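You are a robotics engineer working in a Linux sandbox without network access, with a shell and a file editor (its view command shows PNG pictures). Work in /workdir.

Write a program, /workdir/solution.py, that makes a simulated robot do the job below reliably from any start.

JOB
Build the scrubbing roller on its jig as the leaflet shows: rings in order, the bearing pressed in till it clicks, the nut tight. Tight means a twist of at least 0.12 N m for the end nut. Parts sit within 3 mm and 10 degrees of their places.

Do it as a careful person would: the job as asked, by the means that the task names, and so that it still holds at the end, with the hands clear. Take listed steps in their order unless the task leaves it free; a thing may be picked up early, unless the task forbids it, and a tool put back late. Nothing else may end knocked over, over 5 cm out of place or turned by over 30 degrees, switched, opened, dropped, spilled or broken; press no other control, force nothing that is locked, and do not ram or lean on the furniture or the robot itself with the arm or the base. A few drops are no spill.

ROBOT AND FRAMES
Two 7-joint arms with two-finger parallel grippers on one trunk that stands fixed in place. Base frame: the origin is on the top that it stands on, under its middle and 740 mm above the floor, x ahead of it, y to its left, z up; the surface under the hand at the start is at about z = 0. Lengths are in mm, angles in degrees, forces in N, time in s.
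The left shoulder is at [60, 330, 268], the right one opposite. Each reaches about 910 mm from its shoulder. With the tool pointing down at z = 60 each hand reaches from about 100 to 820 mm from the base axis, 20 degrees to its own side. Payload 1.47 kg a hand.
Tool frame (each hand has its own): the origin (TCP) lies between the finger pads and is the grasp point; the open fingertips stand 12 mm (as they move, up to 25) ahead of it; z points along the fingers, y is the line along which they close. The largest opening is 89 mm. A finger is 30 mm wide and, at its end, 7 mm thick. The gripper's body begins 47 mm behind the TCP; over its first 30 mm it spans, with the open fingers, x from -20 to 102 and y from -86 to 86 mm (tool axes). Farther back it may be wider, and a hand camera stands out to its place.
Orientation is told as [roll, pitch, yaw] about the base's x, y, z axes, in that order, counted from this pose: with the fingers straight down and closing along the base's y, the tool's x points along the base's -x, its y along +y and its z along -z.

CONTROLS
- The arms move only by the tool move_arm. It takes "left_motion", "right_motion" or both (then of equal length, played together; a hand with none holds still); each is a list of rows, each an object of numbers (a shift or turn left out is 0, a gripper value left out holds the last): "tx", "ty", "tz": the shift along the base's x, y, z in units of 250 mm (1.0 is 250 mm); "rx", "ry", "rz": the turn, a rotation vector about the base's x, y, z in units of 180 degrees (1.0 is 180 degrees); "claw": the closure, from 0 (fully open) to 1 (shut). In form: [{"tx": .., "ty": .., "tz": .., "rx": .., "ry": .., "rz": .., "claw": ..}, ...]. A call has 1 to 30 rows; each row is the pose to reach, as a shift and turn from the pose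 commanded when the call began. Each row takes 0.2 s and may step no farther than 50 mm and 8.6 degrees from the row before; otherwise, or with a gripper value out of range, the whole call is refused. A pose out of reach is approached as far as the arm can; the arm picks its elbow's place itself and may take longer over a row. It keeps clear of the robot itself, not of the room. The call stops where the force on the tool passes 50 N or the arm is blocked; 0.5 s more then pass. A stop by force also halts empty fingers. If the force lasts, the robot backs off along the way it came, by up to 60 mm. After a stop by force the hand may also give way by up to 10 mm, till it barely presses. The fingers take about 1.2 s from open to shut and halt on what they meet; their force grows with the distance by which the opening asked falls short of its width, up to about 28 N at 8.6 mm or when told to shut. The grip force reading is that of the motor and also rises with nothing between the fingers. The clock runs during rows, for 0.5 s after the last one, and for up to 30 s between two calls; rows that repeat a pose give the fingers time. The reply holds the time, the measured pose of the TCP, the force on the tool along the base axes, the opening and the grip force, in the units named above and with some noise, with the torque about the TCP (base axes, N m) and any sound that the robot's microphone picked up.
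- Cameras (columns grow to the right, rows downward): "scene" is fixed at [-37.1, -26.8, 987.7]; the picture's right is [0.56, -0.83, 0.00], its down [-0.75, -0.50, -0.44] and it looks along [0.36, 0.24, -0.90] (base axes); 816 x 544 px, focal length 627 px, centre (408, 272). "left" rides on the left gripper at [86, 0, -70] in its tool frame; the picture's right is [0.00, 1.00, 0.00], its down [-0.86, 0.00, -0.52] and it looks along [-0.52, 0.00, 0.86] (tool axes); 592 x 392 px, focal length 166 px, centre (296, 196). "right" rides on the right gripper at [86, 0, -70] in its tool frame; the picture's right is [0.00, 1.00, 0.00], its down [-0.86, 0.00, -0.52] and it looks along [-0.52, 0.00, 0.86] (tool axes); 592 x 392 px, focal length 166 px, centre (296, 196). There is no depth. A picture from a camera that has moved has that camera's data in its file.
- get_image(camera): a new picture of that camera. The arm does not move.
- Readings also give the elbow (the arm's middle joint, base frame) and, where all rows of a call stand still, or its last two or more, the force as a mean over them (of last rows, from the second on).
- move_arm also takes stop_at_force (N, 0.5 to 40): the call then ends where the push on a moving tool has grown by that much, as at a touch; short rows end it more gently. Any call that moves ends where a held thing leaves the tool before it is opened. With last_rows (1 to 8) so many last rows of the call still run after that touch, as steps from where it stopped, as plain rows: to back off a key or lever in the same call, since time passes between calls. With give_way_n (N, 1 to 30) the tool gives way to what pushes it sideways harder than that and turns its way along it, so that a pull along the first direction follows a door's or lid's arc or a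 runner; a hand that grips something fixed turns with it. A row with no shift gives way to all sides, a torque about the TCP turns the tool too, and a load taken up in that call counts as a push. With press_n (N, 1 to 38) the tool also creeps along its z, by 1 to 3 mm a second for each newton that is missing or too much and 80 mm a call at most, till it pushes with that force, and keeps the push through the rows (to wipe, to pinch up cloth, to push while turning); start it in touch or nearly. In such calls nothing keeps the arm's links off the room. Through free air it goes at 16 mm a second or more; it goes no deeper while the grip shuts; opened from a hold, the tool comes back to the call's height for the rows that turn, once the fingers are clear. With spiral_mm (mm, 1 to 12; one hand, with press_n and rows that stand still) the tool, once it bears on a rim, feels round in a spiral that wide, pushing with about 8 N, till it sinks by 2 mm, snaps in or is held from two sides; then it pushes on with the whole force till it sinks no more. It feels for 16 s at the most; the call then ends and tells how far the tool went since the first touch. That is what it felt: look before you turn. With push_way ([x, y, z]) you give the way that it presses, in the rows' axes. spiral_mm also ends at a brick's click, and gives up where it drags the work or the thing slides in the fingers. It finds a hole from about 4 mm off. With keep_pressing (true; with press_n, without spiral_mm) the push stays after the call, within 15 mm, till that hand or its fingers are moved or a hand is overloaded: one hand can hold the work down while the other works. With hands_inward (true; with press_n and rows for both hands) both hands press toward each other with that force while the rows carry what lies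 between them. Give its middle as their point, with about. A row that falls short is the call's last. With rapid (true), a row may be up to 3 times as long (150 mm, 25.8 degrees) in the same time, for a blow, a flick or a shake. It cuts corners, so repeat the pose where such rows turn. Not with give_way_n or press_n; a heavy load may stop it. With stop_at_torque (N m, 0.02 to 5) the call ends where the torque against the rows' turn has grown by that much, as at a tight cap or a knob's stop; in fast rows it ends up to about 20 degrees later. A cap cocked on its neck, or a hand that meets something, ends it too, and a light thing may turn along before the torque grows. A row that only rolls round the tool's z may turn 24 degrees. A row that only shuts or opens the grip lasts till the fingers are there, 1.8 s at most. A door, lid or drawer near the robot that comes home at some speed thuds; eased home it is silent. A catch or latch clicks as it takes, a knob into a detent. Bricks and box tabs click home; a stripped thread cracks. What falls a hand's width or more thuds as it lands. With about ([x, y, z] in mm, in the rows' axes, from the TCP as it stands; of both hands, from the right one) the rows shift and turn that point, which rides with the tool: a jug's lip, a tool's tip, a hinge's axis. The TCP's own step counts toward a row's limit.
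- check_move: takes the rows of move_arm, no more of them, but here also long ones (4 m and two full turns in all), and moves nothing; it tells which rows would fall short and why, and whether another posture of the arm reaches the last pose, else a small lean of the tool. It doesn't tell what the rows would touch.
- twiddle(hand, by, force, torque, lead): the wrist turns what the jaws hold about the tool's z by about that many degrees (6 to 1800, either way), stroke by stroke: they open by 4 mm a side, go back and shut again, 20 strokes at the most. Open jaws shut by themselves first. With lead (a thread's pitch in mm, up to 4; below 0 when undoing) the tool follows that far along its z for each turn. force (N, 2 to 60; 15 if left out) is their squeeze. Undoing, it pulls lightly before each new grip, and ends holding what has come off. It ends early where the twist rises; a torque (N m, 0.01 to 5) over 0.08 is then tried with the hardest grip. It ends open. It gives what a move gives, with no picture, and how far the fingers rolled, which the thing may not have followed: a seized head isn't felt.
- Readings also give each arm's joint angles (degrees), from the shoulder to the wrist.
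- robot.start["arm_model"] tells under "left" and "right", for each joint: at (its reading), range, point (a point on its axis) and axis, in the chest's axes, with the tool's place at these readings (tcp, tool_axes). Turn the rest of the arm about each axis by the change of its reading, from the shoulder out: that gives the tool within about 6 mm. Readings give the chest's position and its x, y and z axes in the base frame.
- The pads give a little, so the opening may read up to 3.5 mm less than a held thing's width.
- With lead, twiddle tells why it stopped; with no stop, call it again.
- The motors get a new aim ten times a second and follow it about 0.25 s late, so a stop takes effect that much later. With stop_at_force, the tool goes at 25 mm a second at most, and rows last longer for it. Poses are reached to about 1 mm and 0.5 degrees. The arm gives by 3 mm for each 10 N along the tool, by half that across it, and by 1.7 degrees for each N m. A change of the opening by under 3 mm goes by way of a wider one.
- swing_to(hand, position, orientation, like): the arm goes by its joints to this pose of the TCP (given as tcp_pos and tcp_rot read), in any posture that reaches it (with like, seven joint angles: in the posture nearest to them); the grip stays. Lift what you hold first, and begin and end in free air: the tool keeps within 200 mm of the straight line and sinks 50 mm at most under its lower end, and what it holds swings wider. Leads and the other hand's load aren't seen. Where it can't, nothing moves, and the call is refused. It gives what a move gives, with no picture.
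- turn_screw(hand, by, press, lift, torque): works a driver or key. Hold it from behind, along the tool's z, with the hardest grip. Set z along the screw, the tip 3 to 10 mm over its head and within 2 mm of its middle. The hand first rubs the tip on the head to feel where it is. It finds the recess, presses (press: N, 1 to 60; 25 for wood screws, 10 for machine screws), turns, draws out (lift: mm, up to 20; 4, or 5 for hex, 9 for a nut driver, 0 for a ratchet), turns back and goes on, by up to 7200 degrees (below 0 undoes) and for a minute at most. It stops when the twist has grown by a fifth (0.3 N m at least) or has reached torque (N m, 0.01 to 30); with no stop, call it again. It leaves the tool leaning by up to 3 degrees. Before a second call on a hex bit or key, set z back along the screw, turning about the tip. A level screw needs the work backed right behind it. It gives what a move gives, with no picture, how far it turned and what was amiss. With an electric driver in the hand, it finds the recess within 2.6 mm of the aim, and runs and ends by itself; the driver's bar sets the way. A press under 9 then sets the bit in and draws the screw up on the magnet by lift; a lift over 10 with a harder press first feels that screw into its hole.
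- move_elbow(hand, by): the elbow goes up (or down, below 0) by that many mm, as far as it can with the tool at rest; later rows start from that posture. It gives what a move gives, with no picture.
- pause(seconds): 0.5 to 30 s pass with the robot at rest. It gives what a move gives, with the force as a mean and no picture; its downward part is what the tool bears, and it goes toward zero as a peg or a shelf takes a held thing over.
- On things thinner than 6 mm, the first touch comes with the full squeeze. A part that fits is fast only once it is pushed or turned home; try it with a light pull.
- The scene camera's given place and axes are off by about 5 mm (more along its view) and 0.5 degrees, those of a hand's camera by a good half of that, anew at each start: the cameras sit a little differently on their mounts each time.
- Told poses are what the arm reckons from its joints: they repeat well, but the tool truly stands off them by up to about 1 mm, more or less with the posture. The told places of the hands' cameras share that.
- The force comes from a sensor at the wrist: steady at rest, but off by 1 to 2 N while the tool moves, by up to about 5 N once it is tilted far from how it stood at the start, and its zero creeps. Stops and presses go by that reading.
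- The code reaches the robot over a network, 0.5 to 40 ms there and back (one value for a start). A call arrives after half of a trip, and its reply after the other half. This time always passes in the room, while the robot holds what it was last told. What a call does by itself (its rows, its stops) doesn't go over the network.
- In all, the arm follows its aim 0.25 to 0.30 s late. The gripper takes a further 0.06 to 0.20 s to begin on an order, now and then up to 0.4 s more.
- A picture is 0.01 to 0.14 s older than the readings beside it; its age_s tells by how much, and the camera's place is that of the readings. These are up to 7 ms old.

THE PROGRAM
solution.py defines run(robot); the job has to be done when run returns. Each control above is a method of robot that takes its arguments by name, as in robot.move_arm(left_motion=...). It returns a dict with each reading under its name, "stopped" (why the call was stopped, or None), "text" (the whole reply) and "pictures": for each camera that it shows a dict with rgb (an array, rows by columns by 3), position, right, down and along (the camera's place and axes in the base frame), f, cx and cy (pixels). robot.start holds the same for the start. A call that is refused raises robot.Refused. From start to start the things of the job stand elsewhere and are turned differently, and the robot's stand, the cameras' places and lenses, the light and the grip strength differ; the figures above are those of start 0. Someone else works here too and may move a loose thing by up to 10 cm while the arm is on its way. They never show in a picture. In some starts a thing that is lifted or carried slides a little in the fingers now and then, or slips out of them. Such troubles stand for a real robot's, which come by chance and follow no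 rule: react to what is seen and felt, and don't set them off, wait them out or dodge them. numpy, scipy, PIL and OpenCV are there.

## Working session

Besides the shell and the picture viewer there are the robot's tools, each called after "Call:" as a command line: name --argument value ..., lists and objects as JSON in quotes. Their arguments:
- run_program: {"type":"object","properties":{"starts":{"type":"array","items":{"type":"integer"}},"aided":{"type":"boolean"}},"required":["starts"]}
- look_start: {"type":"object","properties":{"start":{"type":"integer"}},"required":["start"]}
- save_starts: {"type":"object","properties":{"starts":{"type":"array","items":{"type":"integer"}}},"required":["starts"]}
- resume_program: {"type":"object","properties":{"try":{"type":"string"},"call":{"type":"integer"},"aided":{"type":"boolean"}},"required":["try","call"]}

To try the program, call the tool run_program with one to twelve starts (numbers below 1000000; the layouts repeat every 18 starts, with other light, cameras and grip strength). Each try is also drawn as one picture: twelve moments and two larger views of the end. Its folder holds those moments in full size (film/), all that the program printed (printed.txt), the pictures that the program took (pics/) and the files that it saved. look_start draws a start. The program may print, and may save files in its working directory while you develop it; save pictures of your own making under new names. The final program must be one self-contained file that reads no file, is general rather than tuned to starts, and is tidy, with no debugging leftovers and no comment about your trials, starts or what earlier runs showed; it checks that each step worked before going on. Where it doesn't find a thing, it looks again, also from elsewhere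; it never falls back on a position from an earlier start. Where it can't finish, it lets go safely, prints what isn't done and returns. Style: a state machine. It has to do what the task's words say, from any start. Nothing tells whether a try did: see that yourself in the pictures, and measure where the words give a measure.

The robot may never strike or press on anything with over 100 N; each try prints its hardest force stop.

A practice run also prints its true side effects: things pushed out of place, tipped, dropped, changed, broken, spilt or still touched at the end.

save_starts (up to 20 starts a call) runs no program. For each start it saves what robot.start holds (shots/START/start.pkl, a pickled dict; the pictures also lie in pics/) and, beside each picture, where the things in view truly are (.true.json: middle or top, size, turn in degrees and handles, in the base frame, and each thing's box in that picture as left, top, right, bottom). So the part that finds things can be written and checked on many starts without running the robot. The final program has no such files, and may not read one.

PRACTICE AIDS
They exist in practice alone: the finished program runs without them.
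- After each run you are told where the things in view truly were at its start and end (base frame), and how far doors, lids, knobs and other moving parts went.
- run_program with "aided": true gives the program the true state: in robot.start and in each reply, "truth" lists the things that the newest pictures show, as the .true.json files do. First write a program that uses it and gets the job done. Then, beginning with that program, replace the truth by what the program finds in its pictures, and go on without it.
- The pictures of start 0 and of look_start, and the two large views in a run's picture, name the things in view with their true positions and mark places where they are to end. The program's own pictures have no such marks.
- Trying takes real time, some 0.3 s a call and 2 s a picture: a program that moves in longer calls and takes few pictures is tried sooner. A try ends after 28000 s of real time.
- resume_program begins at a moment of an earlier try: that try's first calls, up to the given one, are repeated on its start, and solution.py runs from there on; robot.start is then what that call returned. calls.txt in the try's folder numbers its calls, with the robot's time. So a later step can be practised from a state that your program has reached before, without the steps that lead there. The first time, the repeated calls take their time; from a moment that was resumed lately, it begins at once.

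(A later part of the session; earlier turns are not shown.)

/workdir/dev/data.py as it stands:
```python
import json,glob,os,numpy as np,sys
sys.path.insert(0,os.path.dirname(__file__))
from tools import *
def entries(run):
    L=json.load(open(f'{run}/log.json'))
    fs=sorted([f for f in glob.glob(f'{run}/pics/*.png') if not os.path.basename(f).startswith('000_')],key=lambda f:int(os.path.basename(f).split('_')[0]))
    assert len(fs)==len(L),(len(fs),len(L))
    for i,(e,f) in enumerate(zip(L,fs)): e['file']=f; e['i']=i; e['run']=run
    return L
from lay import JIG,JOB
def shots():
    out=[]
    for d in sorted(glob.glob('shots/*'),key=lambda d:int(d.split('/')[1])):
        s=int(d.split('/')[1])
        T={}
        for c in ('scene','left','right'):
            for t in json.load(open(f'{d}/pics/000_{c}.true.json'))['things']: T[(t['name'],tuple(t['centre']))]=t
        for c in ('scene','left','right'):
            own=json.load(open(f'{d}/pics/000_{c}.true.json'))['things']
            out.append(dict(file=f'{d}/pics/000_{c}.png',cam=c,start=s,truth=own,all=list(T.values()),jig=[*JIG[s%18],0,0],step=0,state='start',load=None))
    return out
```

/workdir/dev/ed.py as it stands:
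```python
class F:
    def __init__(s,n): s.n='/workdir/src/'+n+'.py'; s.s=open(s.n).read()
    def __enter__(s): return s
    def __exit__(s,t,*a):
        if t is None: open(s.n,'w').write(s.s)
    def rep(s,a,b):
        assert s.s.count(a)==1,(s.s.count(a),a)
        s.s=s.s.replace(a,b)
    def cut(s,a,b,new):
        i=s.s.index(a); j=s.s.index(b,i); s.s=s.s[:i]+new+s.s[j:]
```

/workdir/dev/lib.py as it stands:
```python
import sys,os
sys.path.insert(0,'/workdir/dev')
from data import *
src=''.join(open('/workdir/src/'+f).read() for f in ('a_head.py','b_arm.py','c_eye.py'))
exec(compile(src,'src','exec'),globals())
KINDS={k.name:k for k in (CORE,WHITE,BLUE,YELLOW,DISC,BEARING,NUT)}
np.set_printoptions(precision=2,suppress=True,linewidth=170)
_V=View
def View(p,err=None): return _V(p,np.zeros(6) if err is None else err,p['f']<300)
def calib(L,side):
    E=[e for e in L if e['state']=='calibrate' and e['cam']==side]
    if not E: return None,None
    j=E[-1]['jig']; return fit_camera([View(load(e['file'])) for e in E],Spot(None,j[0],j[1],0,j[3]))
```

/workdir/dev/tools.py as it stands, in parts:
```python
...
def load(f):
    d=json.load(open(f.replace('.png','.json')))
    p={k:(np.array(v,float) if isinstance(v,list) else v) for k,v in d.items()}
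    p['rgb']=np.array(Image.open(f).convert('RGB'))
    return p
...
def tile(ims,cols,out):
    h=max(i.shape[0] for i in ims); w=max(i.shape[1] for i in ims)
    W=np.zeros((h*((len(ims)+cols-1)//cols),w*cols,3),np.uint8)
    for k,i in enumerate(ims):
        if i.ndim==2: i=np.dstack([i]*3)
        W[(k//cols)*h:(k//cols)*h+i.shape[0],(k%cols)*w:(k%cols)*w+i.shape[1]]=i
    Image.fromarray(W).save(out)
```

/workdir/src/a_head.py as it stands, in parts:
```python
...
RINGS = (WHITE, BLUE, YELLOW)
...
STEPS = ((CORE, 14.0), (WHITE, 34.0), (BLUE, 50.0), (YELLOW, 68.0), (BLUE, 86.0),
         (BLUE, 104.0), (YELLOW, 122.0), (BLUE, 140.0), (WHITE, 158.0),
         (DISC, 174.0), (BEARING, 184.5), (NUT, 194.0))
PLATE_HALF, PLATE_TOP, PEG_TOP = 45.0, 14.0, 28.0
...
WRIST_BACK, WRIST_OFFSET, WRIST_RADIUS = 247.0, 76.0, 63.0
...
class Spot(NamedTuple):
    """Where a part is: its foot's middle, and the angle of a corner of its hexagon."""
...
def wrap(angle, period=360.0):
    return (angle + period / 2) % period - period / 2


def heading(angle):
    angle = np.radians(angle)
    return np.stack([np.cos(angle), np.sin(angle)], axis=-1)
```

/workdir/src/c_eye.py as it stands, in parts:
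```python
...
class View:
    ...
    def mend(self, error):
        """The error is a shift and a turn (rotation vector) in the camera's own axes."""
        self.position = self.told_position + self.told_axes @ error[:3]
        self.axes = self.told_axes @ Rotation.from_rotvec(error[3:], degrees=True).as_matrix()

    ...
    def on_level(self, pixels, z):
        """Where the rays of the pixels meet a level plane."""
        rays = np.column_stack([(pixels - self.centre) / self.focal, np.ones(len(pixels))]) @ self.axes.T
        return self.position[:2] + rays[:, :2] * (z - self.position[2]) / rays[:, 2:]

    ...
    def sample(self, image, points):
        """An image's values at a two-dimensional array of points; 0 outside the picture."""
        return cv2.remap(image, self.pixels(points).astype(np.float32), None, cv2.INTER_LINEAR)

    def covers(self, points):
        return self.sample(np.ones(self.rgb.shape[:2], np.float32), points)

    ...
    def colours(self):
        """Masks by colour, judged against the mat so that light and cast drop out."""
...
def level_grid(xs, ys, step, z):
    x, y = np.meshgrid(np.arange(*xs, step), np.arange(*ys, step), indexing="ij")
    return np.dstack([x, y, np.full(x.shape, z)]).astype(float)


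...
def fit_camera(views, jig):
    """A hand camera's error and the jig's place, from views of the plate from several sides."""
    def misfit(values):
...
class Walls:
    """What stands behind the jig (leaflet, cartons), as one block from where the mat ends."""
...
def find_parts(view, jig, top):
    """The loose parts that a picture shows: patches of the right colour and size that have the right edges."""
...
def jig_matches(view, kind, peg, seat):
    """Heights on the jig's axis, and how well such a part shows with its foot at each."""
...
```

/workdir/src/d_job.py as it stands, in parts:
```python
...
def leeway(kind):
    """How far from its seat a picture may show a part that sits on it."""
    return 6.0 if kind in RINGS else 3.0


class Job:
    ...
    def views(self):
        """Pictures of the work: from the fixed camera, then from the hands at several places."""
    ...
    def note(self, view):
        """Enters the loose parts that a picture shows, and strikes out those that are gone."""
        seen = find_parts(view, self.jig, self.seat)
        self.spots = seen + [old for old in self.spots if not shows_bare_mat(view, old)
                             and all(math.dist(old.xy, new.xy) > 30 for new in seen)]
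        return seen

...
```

```bash
cd /workdir; cat > /tmp/h.py <<'P'
import sys; sys.path.insert(0,'dev')
from lib import *
R='runs/030_start1010/pics/'
ims=[]
for n in ('007','011','014','016'):
    p=load(R+n+'_left.png'); print(n,p['position']); ims.append(top(p,[350,100,14],75,0.5))
tile(ims,4,'v/m.png')
for run in sorted(glob.glob('runs/025_*')+glob.glob('runs/022_*')):
    L=entries(run)
    for s in ('left','right'):
        err,peg=calib(L,s)
        if err is None: continue
        low=sum(e['state']=='calibrate' and e['cam']==s and e['tcp'][2]<200 for e in L)
        D=[]
        for e in L:
            if e['state']=='check' and e['cam']==s and e['step'] in (1,2,3):
                kind,seat=STEPS[e['step']]; H,M=jig_matches(View(load(e['file']),err),kind,peg,seat); D.append(float(H[M.argmax()]-seat))
        print(run[5:],s[0],low,np.round(err,1),D)
P
python /tmp/h.py
```

```text
007 [592.5 136.  370. ]
011 [265.6 113.2 327.3]
014 [436.4  86.4 327.6]
016 [363.9 184.7 327.7]
022_start36 l 3 [ 4.1 -1.8  1.3  0.  -1.1  1.1] [-0.5, -1.5]
022_start36 r 3 [ 2.9 -2.8  2.1  0.3 -0.   0.1] [-1.0]
022_start37 l 3 [ 3.7  2.6 -5.1 -0.2 -0.4  0.2] [-0.5, -1.5, -2.0]
022_start37 r 3 [-0.7  1.9  4.9  0.1 -0.   0.1] []
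022_start38 l 3 [ 1.3  0.4 -4.2 -0.1 -1.4  1.8] [1.5, -1.5, -2.5]
022_start38 r 3 [-0.2 -0.2 -6.2 -0.1  0.2  0.1] []
022_start39 l 3 [ 0.6 -0.4 -7.8  0.   0.5 -0.9] [0.5, -1.0]
022_start39 r 3 [-2.2 -3.3 -1.9 -0.2 -0.2 -0.3] [1.0]
022_start40 l 3 [-0.6  0.1 -0.1 -0.4  1.  -1.1] [0.0, -2.0]
022_start40 r 3 [ 0.1  0.  -8.2  0.  -0.1 -0.1] [0.5]
022_start41 l 3 [ 2.1  2.1 -5.6 -0.5  0.4 -0.2] []
022_start41 r 3 [ 0.5 -1.2 -8.6 -0.4 -0.2 -0.2] [0.5, -1.0, -1.5]
022_start42 l 3 [-4.7 -0.6 -2.  -0.4  0.7 -0.6] [1.0, -1.0, -1.0]
022_start42 r 3 [ 0.9  1.8 -0.9  0.3 -0.1 -0. ] []
022_start44 l 3 [ 0.1 -0.2  5.9 -0.2 -0.7  1. ] [-1.0, -2.0]
022_start44 r 3 [ 1.1  1.3 -7.1  0.3 -0.2 -0. ] [0.0]
022_start46 l 3 [ 0.2  1.  -3.9 -0.   0.1  0.2] [1.0, -1.0, -1.5]
022_start46 r 3 [-2.1 -3.2 -5.  -0.3  0.  -0. ] []
022_start48 l 3 [ 1.6 -0.6 -6.3 -0.2 -0.5  1.3] [0.0, 0.5, -1.5]
022_start48 r 3 [-0.3 -0.2 -4.3  0.1 -0.3 -0.1] []
022_start49 l 3 [ 1.3  0.8 -1.3 -0.1 -0.1  0.1] []
022_start49 r 3 [-3.8 -3.  -1.  -0.4  1.6 -2.4] [-1.0, -0.5, -2.0]
022_start50 l 3 [-4.2  0.4 -0.8 -0.   1.5 -1.9] []
022_start50 r 3 [-0.6 -1.3 -3.1 -0.  -0.1 -0.2] [1.5, -1.5, -0.5]
025_start31 l 3 [ 1.6  0.2 -2.2 -0.1  0.1  0. ] []
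025_start31 r 3 [ 0.7 -0.5 -1.4 -0.3 -0.2 -0.2] [1.5, -1.0, -2.0]
025_start40 l 3 [-0.4  0.2  0.3 -0.4  0.8 -0.8] [-1.0, -1.5]
025_start40 r 3 [ 0.1  0.4 -7.6  0.1 -0.1 -0.5] [-1.0]
025_start43 l 3 [ 0.3 -4.1 -2.2 -0.4  0.2 -0.2] [0.5, -0.5, -1.0]
025_start43 r 3 [-2.8 -0.1 -1.8 -0.3 -0.3 -0. ] []
025_start45 l 3 [-0.6 -1.2 -6.3  0.  -0.2 -0.1] []
025_start45 r 3 [-5.2  0.2  1.5 -0.5  1.9 -3.8] [-1.0, -1.0, -1.5]
025_start46 l 3 [-1.8  0.7 -3.8 -0.1  0.8 -0.8] [1.0, 0.0, -1.0]
025_start46 r 3 [-2.  -3.  -4.6 -0.2 -0.   0.1] []
025_start47 r 3 [ 1.  -1.9 -3.3  0.1 -0.  -0.2] [0.5, -2.0, -0.5]
025_start48 l 3 [ 1.4 -0.8 -6.  -0.2 -0.4  1.5] [0.0, -1.0, -1.0]
025_start48 r 3 [-1.1 -0.8 -4.3  0.   0.1 -0.5] []
025_start49 l 3 [ 1.   0.7 -1.1 -0.1  0.   0.1] []
025_start49 r 3 [ 0.6 -2.8 -1.  -0.3  0.2  0. ] [0.5, -1.0, 0.0]
025_start51 l 0 [ 0.1  1.7 -0.5  0.3  0.   0. ] [0.5, 0.5, -1.5]
025_start51 r 0 [-1.5  1.4 -0.4  0.3 -0.   0. ] []
025_start52 l 3 [-16.2   0.9  -1.9   0.1   5.8  -9.6] []
025_start52 r 3 [ 2.9 -1.  -7.2 -0.1  0.2  0. ] [0.0, -2.5, -2.0]
025_start53 l 3 [-1.5  0.7 -4.6 -0.4 -0.1  0.8] [0.0, -2.0]
025_start53 r 3 [ -3.4  -0.4 -10.    0.2   0.1   0. ] [0.0]
025_start54 l 3 [-1.1  1.9  0.6 -0.4 -0.2  0.4] [1.0, -1.5, -1.5]
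025_start54 r 3 [-2.1 -0.1 -3.5 -0.  -0.2  0.1] []
```

View /workdir/v/m.png

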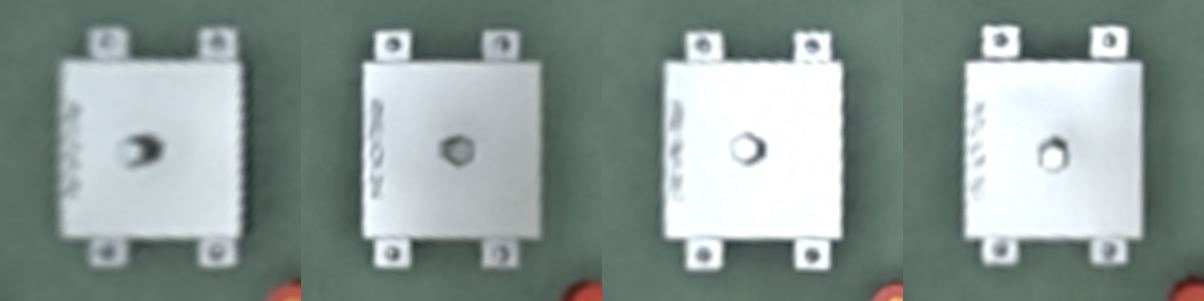

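```bash
cd /workdir; python - <<'P'
import sys; sys.path.insert(0,'dev')
from ed import F
with F('a_head') as f:
    f.rep('''WRIST_BACK,''','''CAMERA_PLAY = (3.0, 3.0, 6.0, 0.3, 0.3, 0.3)  # how far a hand's camera is apt to sit off: shift and turn
WRIST_BACK,''')
with F('c_eye') as f:
    f.cut('''    def misfit(values):''','''    seen = []
''','''    def misfit(values, scale):
        error, xy, angle, glare = values[:6], values[6:8], values[8], values[9]
        parts = [0.8 * error / CAMERA_PLAY, [3 * glare]]
        for view, (pixels, sides) in zip(views, seen):
            view.mend(error)
            size = math.dist(view.position, (*xy, PLATE_TOP)) / view.focal
            out = ((view.on_level(pixels, PLATE_TOP) - xy) * heading(angle + 90 * sides)).sum(axis=1)
            off = (out - PLATE_HALF) / size - glare
            parts.append(scale * np.arcsinh(off / scale))  # stray edge points count little
        return np.concatenate(parts)

''')
    f.rep('''    for loss, scale in (("soft_l1", 0.5), ("cauchy", 0.25), ("cauchy", 0.2)):
        values = optimize.least_squares(misfit, values, loss=loss, f_scale=scale).x
        spread = np.median(np.abs(misfit(values)))
''','''    for scale in (1.0, 0.3, 0.2):
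        values = optimize.least_squares(misfit, values, args=(scale,)).x
        spread = np.median(np.abs(misfit(values, scale)))
''')
    f.rep("if spread > 0.4 or","if spread > 0.3 or")
    f.cut('''    def __init__(self, view, jig):
        grid = level_grid((jig.x + 70''','''        large = cv2''','''    def __init__(self, views, jig):
        grid = level_grid((jig.x + 70, 900), (-1000, 1000), self.STEP, 0)
        self.corner = grid[0, 0, :2]
        mat = np.any([cv2.medianBlur(view.sample(view.colours["mat"], grid), 5) > 0.5 for view in views], axis=0)
        unseen = np.all([view.covers(grid) < 1 for view in views], axis=0)
        taken = (~mat & ~(unseen & (grid[..., 0] < jig.x + 200))).astype(np.uint8)
''')
with F('d_job') as f:
    f.rep('''        self.overview = None  # the fixed camera's first picture
''','''        self.overviews = []   # the fixed camera's first picture, then the hands' from over the jig
''')
    f.rep('''        self.walls = Walls(self.overview, self.jig)
        self.spots = find_parts(self.overview, self.jig, self.seat)
''','''        self.walls = Walls(self.overviews, self.jig)
        self.spots = find_parts(self.overviews[0], self.jig, self.seat)
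''')
    f.rep("self.overview = view\n","self.overviews = [view]\n")
    f.rep("(range(-150, -89, 15), range(-30, 31, 15), range(90, 151, 15))","(range(-30, 31, 15), range(-150, -89, 15), range(90, 151, 15))")
    f.rep('''            self.note(views[-1])
''','''            self.note(views[-1])
            self.overviews.append(views[-1])
            self.walls = Walls(self.overviews, self.jig)
''')
    f.rep('''            self.scene_error[:3] += np.append(jig.xy - self.jig.xy, 0) @ self.overview.told_axes
            self.overview.mend(self.scene_error)
''','''            self.scene_error[:3] += np.append(jig.xy - self.jig.xy, 0) @ self.overviews[0].told_axes
            self.overviews[0].mend(self.scene_error)
''')
    f.rep('''abs(foot - self.seat) > leeway(kind):
            raise''','''abs(foot - self.seat) > leeway(kind) + self.tries * (kind in RINGS):
            raise''')
P
cat > /tmp/h.py <<'P'
import sys; sys.path.insert(0,'dev')
from lib import *
from multiprocessing import Pool
def f(run):
    L=entries(run); out=[]
    for s in ('left','right'):
        E=[e for e in L if e['state']=='calibrate' and e['cam']==s]
        if not E: continue
        j=E[-1]['jig']; row=[]
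        for sub in (E,[e for e in E if e['tcp'][2]>200]):
            err,peg=fit_camera([View(load(e['file'])) for e in sub],Spot(None,j[0],j[1],0,j[3]))
            D=[]
            for e in L:
                if e['state']=='check' and e['cam']==s and e['step'] in (1,2):
                    kind,seat=STEPS[e['step']]; H,M=jig_matches(View(load(e['file']),err),kind,peg,seat); D.append(float(H[M.argmax()]-seat))
            row.append([*err,*wrap(peg.xy,50),wrap(peg.angle,90),np.mean(D) if D else np.nan])
        out.append(row)
    return out
if __name__=='__main__':
    A=np.array(sum(Pool(2).map(f,sorted(glob.glob('runs/025_*')+glob.glob('runs/022_*'))),[]))
    for k in (0,1): print('mean',np.nanmean(A[:,k],0),'\nsd  ',np.nanstd(A[:,k],0),'\nmax ',np.nanmax(np.abs(A[:,k]),0))
    R='runs/030_start1010/pics/'
    print(fit_camera([View(load(R+n+'_left.png')) for n in ('011','014','016')],Spot(None,350,100,0,0)))
    jig=Spot(None,350,100,0,0); V=[View(load(R+n+'.png')) for n in ('005_scene','014_left','011_left','016_left')]
    ims=[]
    for k in (1,2,4):
        W=Walls(V[:k],jig); ims.append(np.dstack([(W.map<0)*200,(W.map<20)*100,W.map*0]).astype(np.uint8)[::-1,::-1])
    im=np.zeros((544,816+500,3),np.uint8); im[:,:816]=V[0].rgb
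    for k,i in enumerate(ims): im[k*140:k*140+120,816:]=i
    Image.fromarray(im).save('v/m.png')
P
python /tmp/h.py
```

```text
mean [-0.02 -0.36 -3.12 -0.11 -0.01 -0.01 -0.03 -0.33  0.04 -0.23] 
sd   [1.61 1.51 3.3  0.19 0.17 0.11 0.75 0.83 0.22 0.53] 
max  [3.28 3.91 9.9  0.42 0.33 0.28 1.66 2.27 0.47 1.25]
mean [-0.06  0.62 -4.07 -0.01 -0.    0.   -0.21 -0.29  0.02  0.81] 
sd   [1.5  1.28 2.53 0.08 0.08 0.03 0.75 0.89 0.22 1.36] 
max  [3.49 3.86 9.17 0.19 0.19 0.07 1.82 2.74 0.51 3.5 ]
(array([ 0.14,  1.29, -3.96,  0.01, -0.01, -0.01]), Spot(kind=None, x=np.float64(350.1652935030311), y=np.float64(100.14043718166161), z=0.0, angle=np.float64(-0.1165831540968656)))
```

View /workdir/v/m.png

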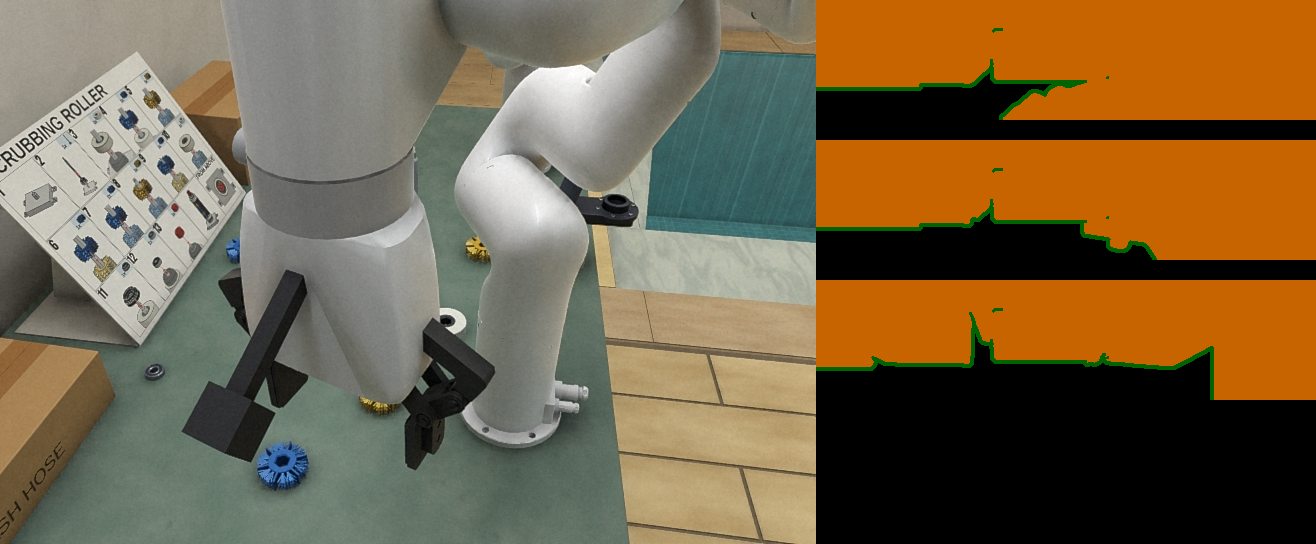

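```bash
cd /workdir && wc -l src/*.py && cat src/a_head.py && cat src/d_job.py
```

```text
  105 src/a_head.py
  250 src/b_arm.py
  402 src/c_eye.py
   27 src/c_truth.py
  616 src/d_job.py
   70 src/z_dev.py
 1470 total
"""Builds the scrubbing roller on its jig.

The core goes on the jig's peg; eight rings, the end disc and the bearing go on
the core; the bearing is pressed till it clicks and the end nut is turned tight.
Lengths are in mm and angles in degrees, in the base frame unless said otherwise.
"""
import contextlib
import functools
import itertools
import math
from typing import NamedTuple

import cv2
import numpy as np
from scipy import ndimage, optimize
from scipy.spatial.transform import Rotation


# ---------------------------------------------------------------- the parts

class Kind(NamedTuple):
    name: str
    colour: str
    radius: float
    height: float
    width: float  # between the jaws
    hold: float   # height of the TCP over the part's foot


CORE = Kind("roller core", "dark", 27.0, 188.0, 14.0, 155.0)
WHITE = Kind("climbing ring", "white", 29.0, 16.0, 57.5, 23.0)
BLUE = Kind("blue brush ring", "blue", 28.5, 18.0, 56.5, 23.0)
YELLOW = Kind("yellow brush ring", "yellow", 28.5, 18.0, 56.5, 23.0)
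DISC = Kind("end disc", "dark", 22.5, 16.0, 44.0, 24.5)
BEARING = Kind("roller bearing", "grey", 13.0, 8.0, 26.0, 26.0)
NUT = Kind("end nut", "red", 14.0, 15.0, 27.0, 26.0)
RINGS = (WHITE, BLUE, YELLOW)

# The round edges (radius, height over the foot) by which each part is measured.
CIRCLES = {CORE: ((24.0, 20.0),),
           WHITE: ((13.6, 16.0), (29.0, 16.0)),
           BLUE: ((15.6, 18.0),),
           YELLOW: ((15.6, 18.0),),
           DISC: ((5.4, 10.5), (13.9, 16.0), (17.6, 16.0), (22.3, 8.0)),
           BEARING: ((5.2, 8.0), (7.4, 8.0), (10.8, 8.0), (13.0, 8.0)),
           NUT: ((4.0, 15.0), (6.0, 15.0), (13.4, 15.0))}

# The least likeness by colour and by edges at which a patch in a far picture counts as a part.
LEAST_LIKENESS = {CORE: (0.68, 0.17), WHITE: (0.5, 0.25), BLUE: (0.5, 0.15), YELLOW: (0.5, 0.25),
                  DISC: (0.68, 0.22), BEARING: (0.9, 0.2), NUT: (0.5, 0.2)}

# The least match of edges at which a part counts as being on the jig when only a picture tells.
SURE_MATCH = {WHITE: 0.28, BLUE: 0.33, YELLOW: 0.33, DISC: 0.33, BEARING: 0.48, NUT: 0.42}

# The leaflet's order, with the height at which each part's foot ends.
STEPS = ((CORE, 14.0), (WHITE, 34.0), (BLUE, 50.0), (YELLOW, 68.0), (BLUE, 86.0),
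         (BLUE, 104.0), (YELLOW, 122.0), (BLUE, 140.0), (WHITE, 158.0),
         (DISC, 174.0), (BEARING, 184.5), (NUT, 194.0))

PLATE_HALF, PLATE_TOP, PEG_TOP = 45.0, 14.0, 28.0
GEAR_HEIGHT = 20.0
HEX_END, SHAFT_TIP = 178.5, 202.0  # of the core on the jig
LOWEST_HOLD = 136.0  # of a held ring's foot; any lower, and the shaft would meet the palm
NUT_PITCH, NUT_TORQUE = 1.25, 0.2
LEAD_ANGLE = 1.5  # rings go on turned ahead, since tightening drags the roller back in its play
KIT_RADIUS = 540.0  # what lies farther from the jig belongs to other work

FULL_GAP = 88.8
TRAVEL_Z = 258.0
CAMERA_PLACE = (86.0, 0.0, -70.0)  # in the tool frame
CAMERA_PLAY = (3.0, 3.0, 6.0, 0.3, 0.3, 0.3)  # how far a hand's camera is apt to sit off: shift and turn
WRIST_BACK, WRIST_OFFSET, WRIST_RADIUS = 247.0, 76.0, 63.0
TOOL_DOWN = np.diag([-1.0, 1.0, -1.0])
PLAIN_JOINTS = (0, -30, 0, 130, 0, 80, 0)  # the hand straight ahead of its shoulder, the elbow up
LEANS = (0, 14, -14, 22, -22, 30, -30)
MAX_TRIES, MAX_STATES = 8, 80  # for one part
LOOKOUTS = ((480, -20), (330, -50), (480, -55), (330, 20), (480, 25), (330, 60))  # distance, azimuth


class Setback(Exception):
    """A step went wrong in a way that another try may mend."""


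class Spot(NamedTuple):
    """Where a part is: its foot's middle, and the angle of a corner of its hexagon."""
    kind: Kind
    x: float
    y: float
    z: float = 0.0
    angle: float = 0.0

    @property
    def xy(self):
        return np.array([self.x, self.y])


def wrap(angle, period=360.0):
    return (angle + period / 2) % period - period / 2


def heading(angle):
    angle = np.radians(angle)
    return np.stack([np.cos(angle), np.sin(angle)], axis=-1)


# ---------------------------------------------------------------- the job

def misses(spacing):
    """Offsets at which to try a fit: the middle, then two circles round it."""
    return [np.zeros(2), *(spacing * heading(angle) for angle in range(0, 360, 60)),
            *(1.8 * spacing * heading(angle) for angle in range(30, 390, 60))]


def leeway(kind):
    """How far from its seat a picture may show a part that sits on it."""
    return 6.0 if kind in RINGS else 3.0


class Job:
    """The state machine. Each state is a method that returns the next state."""

    def __init__(self, robot):
        self.robot = robot
        self.arms = [Arm(robot, "left"), Arm(robot, "right")]
        self.overviews = []   # the fixed camera's first picture, then the hands' from over the jig
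        self.scene_error = np.zeros(6)
        self.jig = None
        self.pegs = {}        # the jig's place as each arm's own camera and joints have it
        self.walls = None
        self.spots = []       # loose parts
        self.begin(0)

    def begin(self, step):
        self.step = step
        self.tries = self.states = 0
        self.target = self.grasp = self.held = self.axis = None
        self.picked = False
        self.bad_grasps, self.bad_spots, self.put_downs = [], [], []
        for arm in self.arms:
            arm.sounds.clear()

    @property
    def kind(self):
        return STEPS[self.step][0]

    @property
    def seat(self):
        return STEPS[self.step][1]

    @property
    def release_height(self):
        """How far down the shaft a ring is taken; from there it slides to its seat."""
        return max(self.seat + 1, LOWEST_HOLD)

    @property
    def peg(self):
        return self.pegs[self.arm.side]

    def run(self):
        state = self.survey
        while state:
            self.states += 1
            try:
                state = state()
            except (Setback, self.robot.Refused) as trouble:
                print(f"Setback: {trouble}.")
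                self.tries += 1
                state = self.recover
            if state and (self.tries >= MAX_TRIES or self.states >= MAX_STATES):
                state = self.give_up()

    # ---- what is where

    def use(self, arm):
        """Makes this the working arm and gets the other out of its way."""
        for other in self.arms:
            if other is not arm:
                other.park()
        self.arm = arm

    def views(self):
        """Pictures of the work: from the fixed camera, then from the hands at several places."""
        for arm in self.arms:
            arm.park()
        yield View(self.robot.get_image(camera="scene")["pictures"]["scene"], self.scene_error, on_hand=False)
        for arm in sorted(self.arms, key=lambda arm: arm is not self.arm):
            self.use(arm)
            for distance, azimuth in LOOKOUTS:
                arm.go(arm.polar(distance, azimuth * arm.sign, 300))
                yield arm.look()

    def chart(self):
        self.walls = Walls(self.overviews, self.jig)
        self.spots = find_parts(self.overviews[0], self.jig, self.seat)

    def note(self, view):
        """Enters the loose parts that a picture shows, and strikes out those that are gone."""
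        seen = find_parts(view, self.jig, self.seat)
        self.spots = seen + [old for old in self.spots if not shows_bare_mat(view, old)
                             and all(math.dist(old.xy, new.xy) > 30 for new in seen)]
        return seen

    def forget(self, spot):
        self.spots = [other for other in self.spots if math.dist(other.xy, spot.xy) > 25]

    def doubts(self, spot):
        """How often a closer look has failed to confirm a part at this place."""
        return sum(math.dist(bad.xy, spot.xy) < 20 for bad in self.bad_spots)

    def candidates(self):
        """The loose parts of the kind that is next, the most promising first."""
        return sorted((spot for spot in self.spots if spot.kind is self.kind),
                      key=lambda spot: (self.doubts(spot), math.dist(spot.xy, self.jig.xy)))

    def posts(self, but=None):
        """The obstacles as upright cylinders."""
        posts = [(0, 0, 48, 135), (-35, 0, 20, 999)]  # the camera mast
        posts += [(*arm.shoulder, 66, 999) for arm in self.arms]
        posts += [(*(self.jig.xy + 45 * heading(self.jig.angle + corner)), 20, PLATE_TOP)
                  for corner in range(45, 360, 90)]
        posts += [(*lug, 12, PLATE_TOP) for lug in lugs(self.jig)]
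        posts += [(*self.jig.xy, 48, PLATE_TOP), (*self.jig.xy, 9, PEG_TOP)]
        if self.step:
            posts += [(*self.jig.xy, 29, self.seat), (*self.jig.xy, 14, SHAFT_TIP)]
        for spot in self.spots:
            if but is None or math.dist(spot.xy, but.xy) > 25:
                posts.append((*spot.xy, spot.kind.radius, min(spot.kind.height, GEAR_HEIGHT)))
                posts.append((*spot.xy, 9, spot.kind.height))
        return posts

    def room(self, pose, gap, but=None):
        return clearance(pose.xyz + hand_points(gap) @ pose.axes.T, self.posts(but), self.walls)

    def forearm_clear(self, arm, pose):
        """Whether the wrist and forearm, whose touch the robot does not feel, miss the core."""
        posts = [post for post in self.posts() if post[3] <= SHAFT_TIP]
        return clearance(forearm_points(arm, pose), posts, self.walls) > WRIST_RADIUS

    def serves_jig(self, arm):
        return not overreach(arm, Pose(*self.jig.xy, TRAVEL_Z, 0))

    def grasp_cost(self, arm, pose, spot):
        """How poor a grasp is. One that leans or is by the far hand means putting the part down again."""
        room, beyond = self.room(pose, open_gap(spot.kind), spot), overreach(arm, pose)
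        twist = pose.yaw - arm.azimuth(spot.xy) + 180
        failures = sum(side == arm.side and bad.lean == pose.lean and math.dist(bad.xy, pose.xy) < 25
                       and abs(bad.yaw - pose.yaw) < 35 for side, bad in self.bad_grasps)
        detours = bool(pose.lean) + (not self.serves_jig(arm))
        return (3 * max(22 - room, 0) + 12 * max(5 - room, 0) + (50 + 3 * beyond) * bool(beyond)
                + 80 * failures + (35 + 100 * len(self.put_downs)) * detours + abs(pose.lean)
                + 6 * (arm is not self.arm) + 0.03 * abs(twist) + 0.02 * arm.distance(spot.xy))

    def plan_grasp(self, spot):
        """Picks the arm and the pose that take a part with the most room, upright if that will do."""
        twists, leans = (range(-105, 106, 15), (0,)) if spot.kind is CORE else (range(-150, 151, 15), LEANS)
        options = [(arm, grasp_pose(spot, arm.azimuth(spot.xy) - 180 + twist, lean))
                   for arm, twist, lean in itertools.product(self.arms, twists, leans)]
        options = [option for option in options if overreach(*option) < 50 and self.forearm_clear(*option)]
        for arm, pose in sorted(options, key=lambda option: self.grasp_cost(*option, spot))[:60]:
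            self.use(arm)
            arm.straighten()
            if arm.can(pose.at(z=TRAVEL_Z), pose.raised(60), pose):
                return pose
        self.bad_spots.append(spot)
        raise Setback(f"no hand reaches the {spot.kind.name}")

    def plan_put_down(self):
        """A clear place on the mat from which an upright hand can bring the part to the jig, and the pose there."""
        arm, kind, lean = self.arm, self.kind, self.grasp.lean

        def handy(xy):
            return (math.hypot(*xy) > 200 and math.dist(xy, self.jig.xy) > 165 and arm.distance(xy) < 620
                    and all(other.distance(xy) > 240 for other in self.arms)
                    and any(self.serves_jig(other) and other.distance(xy) < 620 for other in self.arms))

        def cost(xy):
            doubtful = [(*spot.xy, kind.radius, GEAR_HEIGHT) for spot in self.bad_spots + self.put_downs]
            room = clearance(np.array([[*xy, 0.0]]), self.posts() + doubtful, self.walls)
            return 10 * max(kind.radius + 55 - room, 0) + math.dist(xy, arm.pose.xy)

        places = level_grid((140, self.jig.x + 110), (self.jig.y - 400, self.jig.y + 401), 20, 0).reshape(-1, 3)
        for xy in sorted(filter(handy, places[:, :2]), key=cost)[:20]:
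            spot = Spot(kind, *xy)
            poses = [grasp_pose(spot, arm.azimuth(xy) - 180 + twist, lean) for twist in range(-150, 151, 15)]
            pose = max(poses, key=lambda pose: min(self.room(pose, open_gap(kind)), 20)
                       - overreach(arm, pose) - 0.02 * abs(pose.yaw - arm.pose.yaw)
                       - 100 * (not self.forearm_clear(arm, pose)))
            if self.forearm_clear(arm, pose) and arm.can(pose.at(z=TRAVEL_Z), pose):
                return spot, pose
        raise Setback(f"there is no room to put the {kind.name} down")

    # ---- states: getting ready

    def survey(self):
        for view in self.views():
            if not view.on_hand:
                self.overviews = [view]
            self.jig = find_jig(view)
            if self.jig:
                self.chart()
                return self.find
        raise Setback("the jig is not to be seen")

    def calibrate(self):
        """Looks at the jig from several sides, which fixes both its place and the camera's."""
        arm, gap = self.arm, 60.0
        arm.grip(gap)
        views = []
        for twists in (range(-30, 31, 15), range(-150, -89, 15), range(90, 151, 15)):
            ahead = arm.azimuth(self.jig.xy) - 180
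            pose = max((Pose(*self.jig.xy, 75.0, ahead + twist) for twist in twists),
                       key=lambda pose: min(self.room(pose, gap), 40) - 0.01 * abs(pose.yaw - ahead - twists[2]))
            arm.go(pose.at(z=TRAVEL_Z))
            views.append(arm.look())
            if len(views) == 1 and not self.pegs:
                self.align_overview(find_jig(views[0]))
            self.note(views[-1])
            self.overviews.append(views[-1])
            self.walls = Walls(self.overviews, self.jig)
            if self.room(pose, gap) > 15:
                if arm.feel(pose, step=10, force=6):
                    views.append(arm.look())
                arm.rise()
        arm.camera_error, self.jig = fit_camera(views, self.jig)
        self.pegs[arm.side] = self.jig
        return self.find

    def align_overview(self, jig):
        """Shifts the fixed camera so that it has the jig where a hand's camera has it."""
        if jig and math.dist(jig.xy, self.jig.xy) < 50:
            self.scene_error[:3] += np.append(jig.xy - self.jig.xy, 0) @ self.overviews[0].told_axes
            self.overviews[0].mend(self.scene_error)
            self.jig = jig
            self.chart()

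    def find(self):
        spots = self.candidates()
        if not spots or self.doubts(spots[0]):
            return self.search
        return self.choose

    def search(self):
< truncated lines 352-369 >
... arm.side not in self.pegs:
                self.use(arm)
                return self.calibrate
        self.target = self.candidates()[0]
        return self.approach

    # ---- states: taking a part

    def approach(self):
        planned = self.target
        self.grasp = self.plan_grasp(planned)
        arm = self.arm
        arm.grip(open_gap(self.kind))
        arm.go(self.grasp.at(z=TRAVEL_Z))
        self.forget(planned)
        view = arm.look()
        near = [spot for spot in self.note(view) if math.dist(spot.xy, planned.xy) < 40]
        seen = [spot for spot in near if spot.kind is self.kind]
        self.target = min(seen, key=lambda spot: math.dist(spot.xy, planned.xy), default=planned)
        if math.dist(self.target.xy, planned.xy) > 9:
            return self.approach
        if not seen and (near or shows_bare_mat(view, planned)):
            self.bad_spots.append(planned)
            raise Setback(f"the {self.kind.name} is no longer where it was")
        if self.doubts(self.target) and self.kind is not CORE:
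            return self.study
        return self.close_in

    def move_in(self, height):
        """Brings the open hand in line with the target, then to this height over the grasp."""
        arm = self.arm
        self.grasp = grasp_pose(self.target, self.grasp.yaw, self.grasp.lean)
        goal = self.grasp.raised(height)
        off = math.dist(goal.xy, arm.pose.xy) > 3 or abs(goal.yaw - arm.pose.yaw) > 3
        if (off and not arm.feel(goal.at(z=arm.pose.z))) or not arm.feel(goal, step=10, force=5):
            self.bad_grasps.append((arm.side, self.grasp))
            raise Setback(f"the hand met something on its way to the {self.kind.name}")

    def look_closely(self):
        """Measures the target; tells whether the hand is in line with it."""
        spot = measure_part(self.arm.look(), self.target, reach=14)
        if spot is None:
            self.bad_spots.append(self.target)
            raise Setback(f"the {self.kind.name} is not under the hand")
        shift = math.dist(spot.xy, self.target.xy)
        turn = wrap(spot.angle - self.grasp.yaw, 60) if spot.kind is CORE else 0.0  # the jaws take its flats
        self.target, self.grasp = spot, self.grasp.at(yaw=self.grasp.yaw + turn)
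        return shift < 3 and abs(turn) < 3

    def close_in(self):
        """Comes down over the part, looking again before the last move and before the jaws shut."""
        self.move_in(70 if self.kind is CORE else 40 + 1.5 * max(self.grasp.lean, 0))
        self.look_closely()
        for _ in range(3):
            self.move_in(0)
            if self.grasp.lean or self.look_closely():
                break
        return self.take

    def study(self):
        """Looks from straight above at a part that does not lie flat on the mat."""
        arm = self.arm
        camera_shift = arm.pose.axes[:2] @ CAMERA_PLACE
        above = Pose(*(self.target.xy - camera_shift), *arm.pose[2:])
        if arm.can(above):
            arm.go(above)
        view = arm.look()
        standing = find_on_rim(view, self.target, reach=65)
        if standing:
            self.target = standing[0]
            return self.tip_over
        if shows_bare_mat(view, self.target):
            raise Setback(f"the {self.kind.name} is no longer where it was")
        arm.go(self.grasp.at(z=TRAVEL_Z))
        return self.grope

    def tip_over(self):
        """Lays a part that stands on its rim flat, by a push of the shut fingers high up on its face."""
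        arm, spot, kind = self.arm, self.target, self.kind
        z = 1.4 * kind.radius + finger_reach(0)
        pushes = [[Pose(*(spot.xy + side * shift * heading(spot.angle)), z, arm.azimuth(spot.xy) - 180 + twist)
                   for shift in (-kind.height / 2 - 30, kind.radius)]
                  for side in (-1, 1) for twist in range(-90, 91, 45)]
        start, end = max(pushes, key=lambda push: min(self.room(pose, 0.0, spot) for pose in push))
        arm.grip(0.0)
        arm.go(start.at(z=TRAVEL_Z))
        if arm.feel(start, step=10):
            arm.feel(end)
        arm.rise()
        arm.grip(open_gap(kind))
        self.bad_spots.clear()
        self.note(arm.look())
        return self.find

    def grope(self):
        """Takes a part that lies askew by feel, to lay it down properly."""
        arm = self.arm
        self.move_in(30)
        if not arm.feel(self.grasp):
            arm.feel(arm.pose.raised(2))
        self.shut(slack=6)
        return self.set_aside

    def shut(self, slack):
        arm, kind = self.arm, self.kind
        arm.grip(0.0)
        if abs(arm.gap - kind.width) > slack:
            raise Setback(f"the jaws did not close well on the {kind.name}")
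        arm.load, self.picked = kind, True
        self.forget(self.target)

    def take(self):
        self.shut(slack=3.5)
        return self.set_aside if self.grasp.lean or self.arm.side not in self.pegs else self.carry

    def set_aside(self):
        """Puts the held part down in a clear place, to be taken afresh."""
        arm = self.arm
        arm.rise()
        spot, pose = self.plan_put_down()
        arm.go(pose.at(z=TRAVEL_Z))
        arm.feel(pose.raised(25), step=10)
        arm.feel(pose.raised(-3), step=3)
        arm.release(open_gap(self.kind))
        self.picked = False
        arm.rise()
        self.spots.append(spot)
        self.put_downs.append(spot)
        self.target = spot
        return self.approach

    # ---- states: fitting a part

    def carry(self):
        arm, kind, peg = self.arm, self.kind, self.peg
        yaw = arm.azimuth(peg.xy) - 180
        if kind is NUT:
            yaw += 120  # leaves the wrist room to start the thread
        else:
            corner = 0.0 if kind is CORE else self.target.angle - arm.pose.yaw
            yaw += wrap(peg.angle + 30 - corner - yaw, 60)
        z, step = (CORE.hold + PEG_TOP + 15, 10) if kind is CORE else (TRAVEL_Z, 22)
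        arm.go(arm.pose.at(z=z), step)
        arm.go(Pose(*peg.xy, z, yaw), step)
        return self.line_up

    def line_up(self):
        """Looks how the part sits in the hand and where the shaft's tip is."""
        arm, kind = self.arm, self.kind
        xyz, axes = arm.measured()
        view = arm.look()
        spot = measure_part(view, Spot(kind, *xyz[:2], xyz[2] - kind.hold), reach=9)
        if spot is None or math.dist(spot.xy, xyz[:2]) > (3 if kind is NUT else 4.5) + self.tries:
            raise Setback(f"the {kind.name} has shifted in the hand")
        offset = axes[:2, :2].T @ (spot.xy - xyz[:2])
        if kind is CORE:
            offset /= 2  # its gear is far from the camera, so the picture gets half the weight
        self.held = Spot(kind, *offset, angle=spot.angle - arm.read("tcp_rot")[2])
        self.axis = find_tip(view, self.peg) if kind in (BEARING, NUT) else self.peg.xy
        if kind in RINGS:
            return self.fit_ring
        return {CORE: self.fit_core, DISC: self.fit_disc, BEARING: self.fit_bearing, NUT: self.start_nut}[kind]

    def aim_held(self, foot, yaw, miss=(0.0, 0.0)):
        """The pose that has the held part on the jig's axis with its foot at this height."""
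        offset = Pose(0, 0, 0, yaw).axes[:2, :2] @ self.held.xy
        return Pose(*(self.axis + miss - offset), foot + self.kind.hold, yaw)

    @property
    def foot(self):
        return self.arm.pose.z - self.kind.hold

    def lower(self, entry, foot, yaw, spacing, step):
        """Lowers the held part over the shaft's tip, trying places round it if it lands on the rim."""
        arm = self.arm
        for miss in misses(spacing):
            arm.feel(self.aim_held(entry + 6, yaw, miss))
            arm.feel(self.aim_held(foot, yaw, miss), step)
            if self.foot < entry - 7:
                return
            arm.go(arm.pose.raised(8))
        raise Setback(f"the {self.kind.name} does not go over the shaft")

    def turn_till_it_sinks(self):
        """Presses lightly and turns till the hexagons meet."""
        arm = self.arm
        top = arm.pose.z
        for _ in range(13):
            arm.press(4, by=6, stop_at_torque=0.12)
            if arm.reply["stopped"]:
                arm.press(4, by=-4)
                return
            if arm.pose.z < top - 2.5:
                arm.press(4, by=2, stop_at_torque=0.12)
                return
        raise Setback(f"the {self.kind.name} does not find the hexagon")

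    def fit_core(self):
        arm = self.arm
        arm.feel(self.aim_held(PEG_TOP + 6, arm.pose.yaw))
        arm.feel(self.aim_held(self.seat - 8, arm.pose.yaw), step=3)
        if self.foot > self.seat + 8:
            self.turn_till_it_sinks()
            arm.feel(arm.pose.raised(-20), step=3)
        arm.release(open_gap(CORE))
        arm.rise()
        return self.check

    def feel_core(self):
        """The height of the foot of the core on the jig, by a touch on its tip; None if it is not there."""
        arm = self.arm
        tip = Pose(*self.peg.xy, SHAFT_TIP + finger_reach(0), arm.pose.yaw)
        arm.go(tip.at(z=TRAVEL_Z))
        arm.grip(0.0)
        missed = arm.feel(tip.raised(-10), step=2, force=3)
        foot = self.seat + arm.pose.z - tip.z
        arm.rise()
        arm.grip(open_gap(CORE))
        return None if missed else foot

    def fit_ring(self):
        arm, kind = self.arm, self.kind
        yaw = arm.pose.yaw + wrap(self.peg.angle + 30 + LEAD_ANGLE - self.held.angle - arm.pose.yaw, 60)
        self.lower(SHAFT_TIP, self.release_height, yaw, spacing=3.0, step=3)
        for _ in range(2):
            if self.foot > HEX_END - 8:
                self.turn_till_it_sinks()
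                arm.feel(arm.pose.at(z=self.release_height + kind.hold))
        arm.release(open_gap(kind))
        return self.check

    def fit_disc(self):
        arm = self.arm
        self.lower(SHAFT_TIP - 4, self.seat - 3, arm.pose.yaw, spacing=2.0, step=2)
        if self.foot > self.seat + 2:
            self.turn_till_it_sinks()
        arm.release(open_gap(DISC))
        return self.check

    def fit_bearing(self):
        arm = self.arm
        self.lower(SHAFT_TIP, self.seat, arm.pose.yaw, spacing=1.4, step=1.5)
        arm.release(open_gap(BEARING))
        return self.press_bearing

    def press_bearing(self):
        """Presses with the fingertips, one on each side of the shaft, ever harder till the click."""
        arm, gap = self.arm, 15.0
        above = Pose(*self.peg.xy, SHAFT_TIP + finger_reach(gap) + 3, arm.pose.yaw)
        arm.go(above)
        arm.grip(gap)
        arm.feel(above.raised(-20), step=2)
        for force in (10, 14, 19, 25, 32, None):
            if any("snap" in sound or "click" in sound for sound in arm.sounds):
                arm.go(arm.pose.raised(30))
                arm.grip(open_gap(BEARING))
                return self.check
            if force:
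                arm.press(force)
        raise Setback("the bearing did not click")

    def start_nut(self):
        arm = self.arm
        arm.feel(self.aim_held(SHAFT_TIP + 5, arm.pose.yaw))
        arm.feel(self.aim_held(SHAFT_TIP - 8, arm.pose.yaw), step=1.5)
        arm.load = None  # from here on it hangs on the thread and must not be lifted
        arm.press(3, by=-230, turn=8, stop_at_torque=0.1)
        return self.tighten

    def tighten(self):
        arm = self.arm
        for _ in range(4):
            arm.call(self.robot.twiddle, hand=arm.side, by=900, force=15, lead=NUT_PITCH, torque=NUT_TORQUE)
            arm.resync()
            if any("crack" in sound for sound in arm.sounds):
                print("The thread has cracked.")
                return self.give_up
            if "torque asked for" in arm.reply["text"]:
                return self.check
            if "nothing" in arm.reply["text"]:
                break
        raise Setback("the nut did not come tight")

    def check(self):
        """Makes sure that the part sits where it belongs."""
        arm, kind = self.arm, self.kind
        foot = self.feel_core() if kind is CORE else height_on_jig(arm.look(), kind, self.peg, self.seat, 0.2)
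        if foot is None or abs(foot - self.seat) > leeway(kind) + self.tries * (kind in RINGS):
            raise Setback(f"the {kind.name} does not sit in its place")
        print(f"The {kind.name} is in place.")
        arm.rise()
        if self.step + 1 == len(STEPS):
            return self.finish
        self.begin(self.step + 1)
        return self.find

    # ---- states: trouble and the end

    def recover(self):
        arm = self.arm
        if arm.load:
            return self.set_aside
        arm.grip(open_gap(self.kind))
        arm.rise()
        if self.jig is None:
            return self.survey
        if self.picked and arm.side in self.pegs and math.dist(arm.pose.xy, self.jig.xy) < 120:
            return self.inspect
        self.picked = False
        self.note(arm.look())
        return self.find

    def inspect(self):
        """Finds out whether a part that left the hand near the jig is on it, and goes on from there."""
        arm, kind, peg = self.arm, self.kind, self.peg
        yaw = arm.azimuth(peg.xy) - 180 + (0, 60, -60)[self.tries % 3]
        arm.go(Pose(*peg.xy, TRAVEL_Z, yaw))
        view = arm.look()
        self.note(view)
        if kind is CORE:
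            foot = self.feel_core()
        else:
            foot = height_on_jig(view, kind, peg, self.seat, 0.4 if kind in RINGS else SURE_MATCH[kind])
        if kind in RINGS and (foot is None or foot < self.release_height + leeway(kind)):
            arm.feel(Pose(*peg.xy, self.release_height + kind.hold, yaw))
            foot = height_on_jig(arm.look(), kind, peg, self.seat, SURE_MATCH[kind])
        if foot is None:
            self.picked = False
            arm.rise()
            return self.find
        if kind is BEARING and foot < self.seat + 10:
            return self.press_bearing
        if kind is not NUT and (foot < self.seat + leeway(kind) or (kind in RINGS and foot < LOWEST_HOLD)):
            return self.check
        self.target = Spot(kind, *peg.xy, foot)
        self.grasp = grasp_pose(self.target, yaw, 0.0)
        if kind is not NUT:
            return self.grope
        self.move_in(0)
        return self.tighten

    def finish(self):
        for arm in self.arms:
            arm.park()
        print("The roller is built: rings in order, bearing clicked in, nut tight.")

    def give_up(self):
        """Lays down what is held, takes the hands away and tells what is left to do."""
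        def let_go():
            if self.arm.load:
                self.set_aside()
            self.arm.grip(open_gap(self.kind))

        for action in (let_go, *(arm.park for arm in self.arms)):
            with contextlib.suppress(Setback, self.robot.Refused):
                action()
        print("Giving up. Not done:", ", ".join(kind.name for kind, _ in STEPS[self.step:]))


def run(robot):
    Job(robot).run()
```

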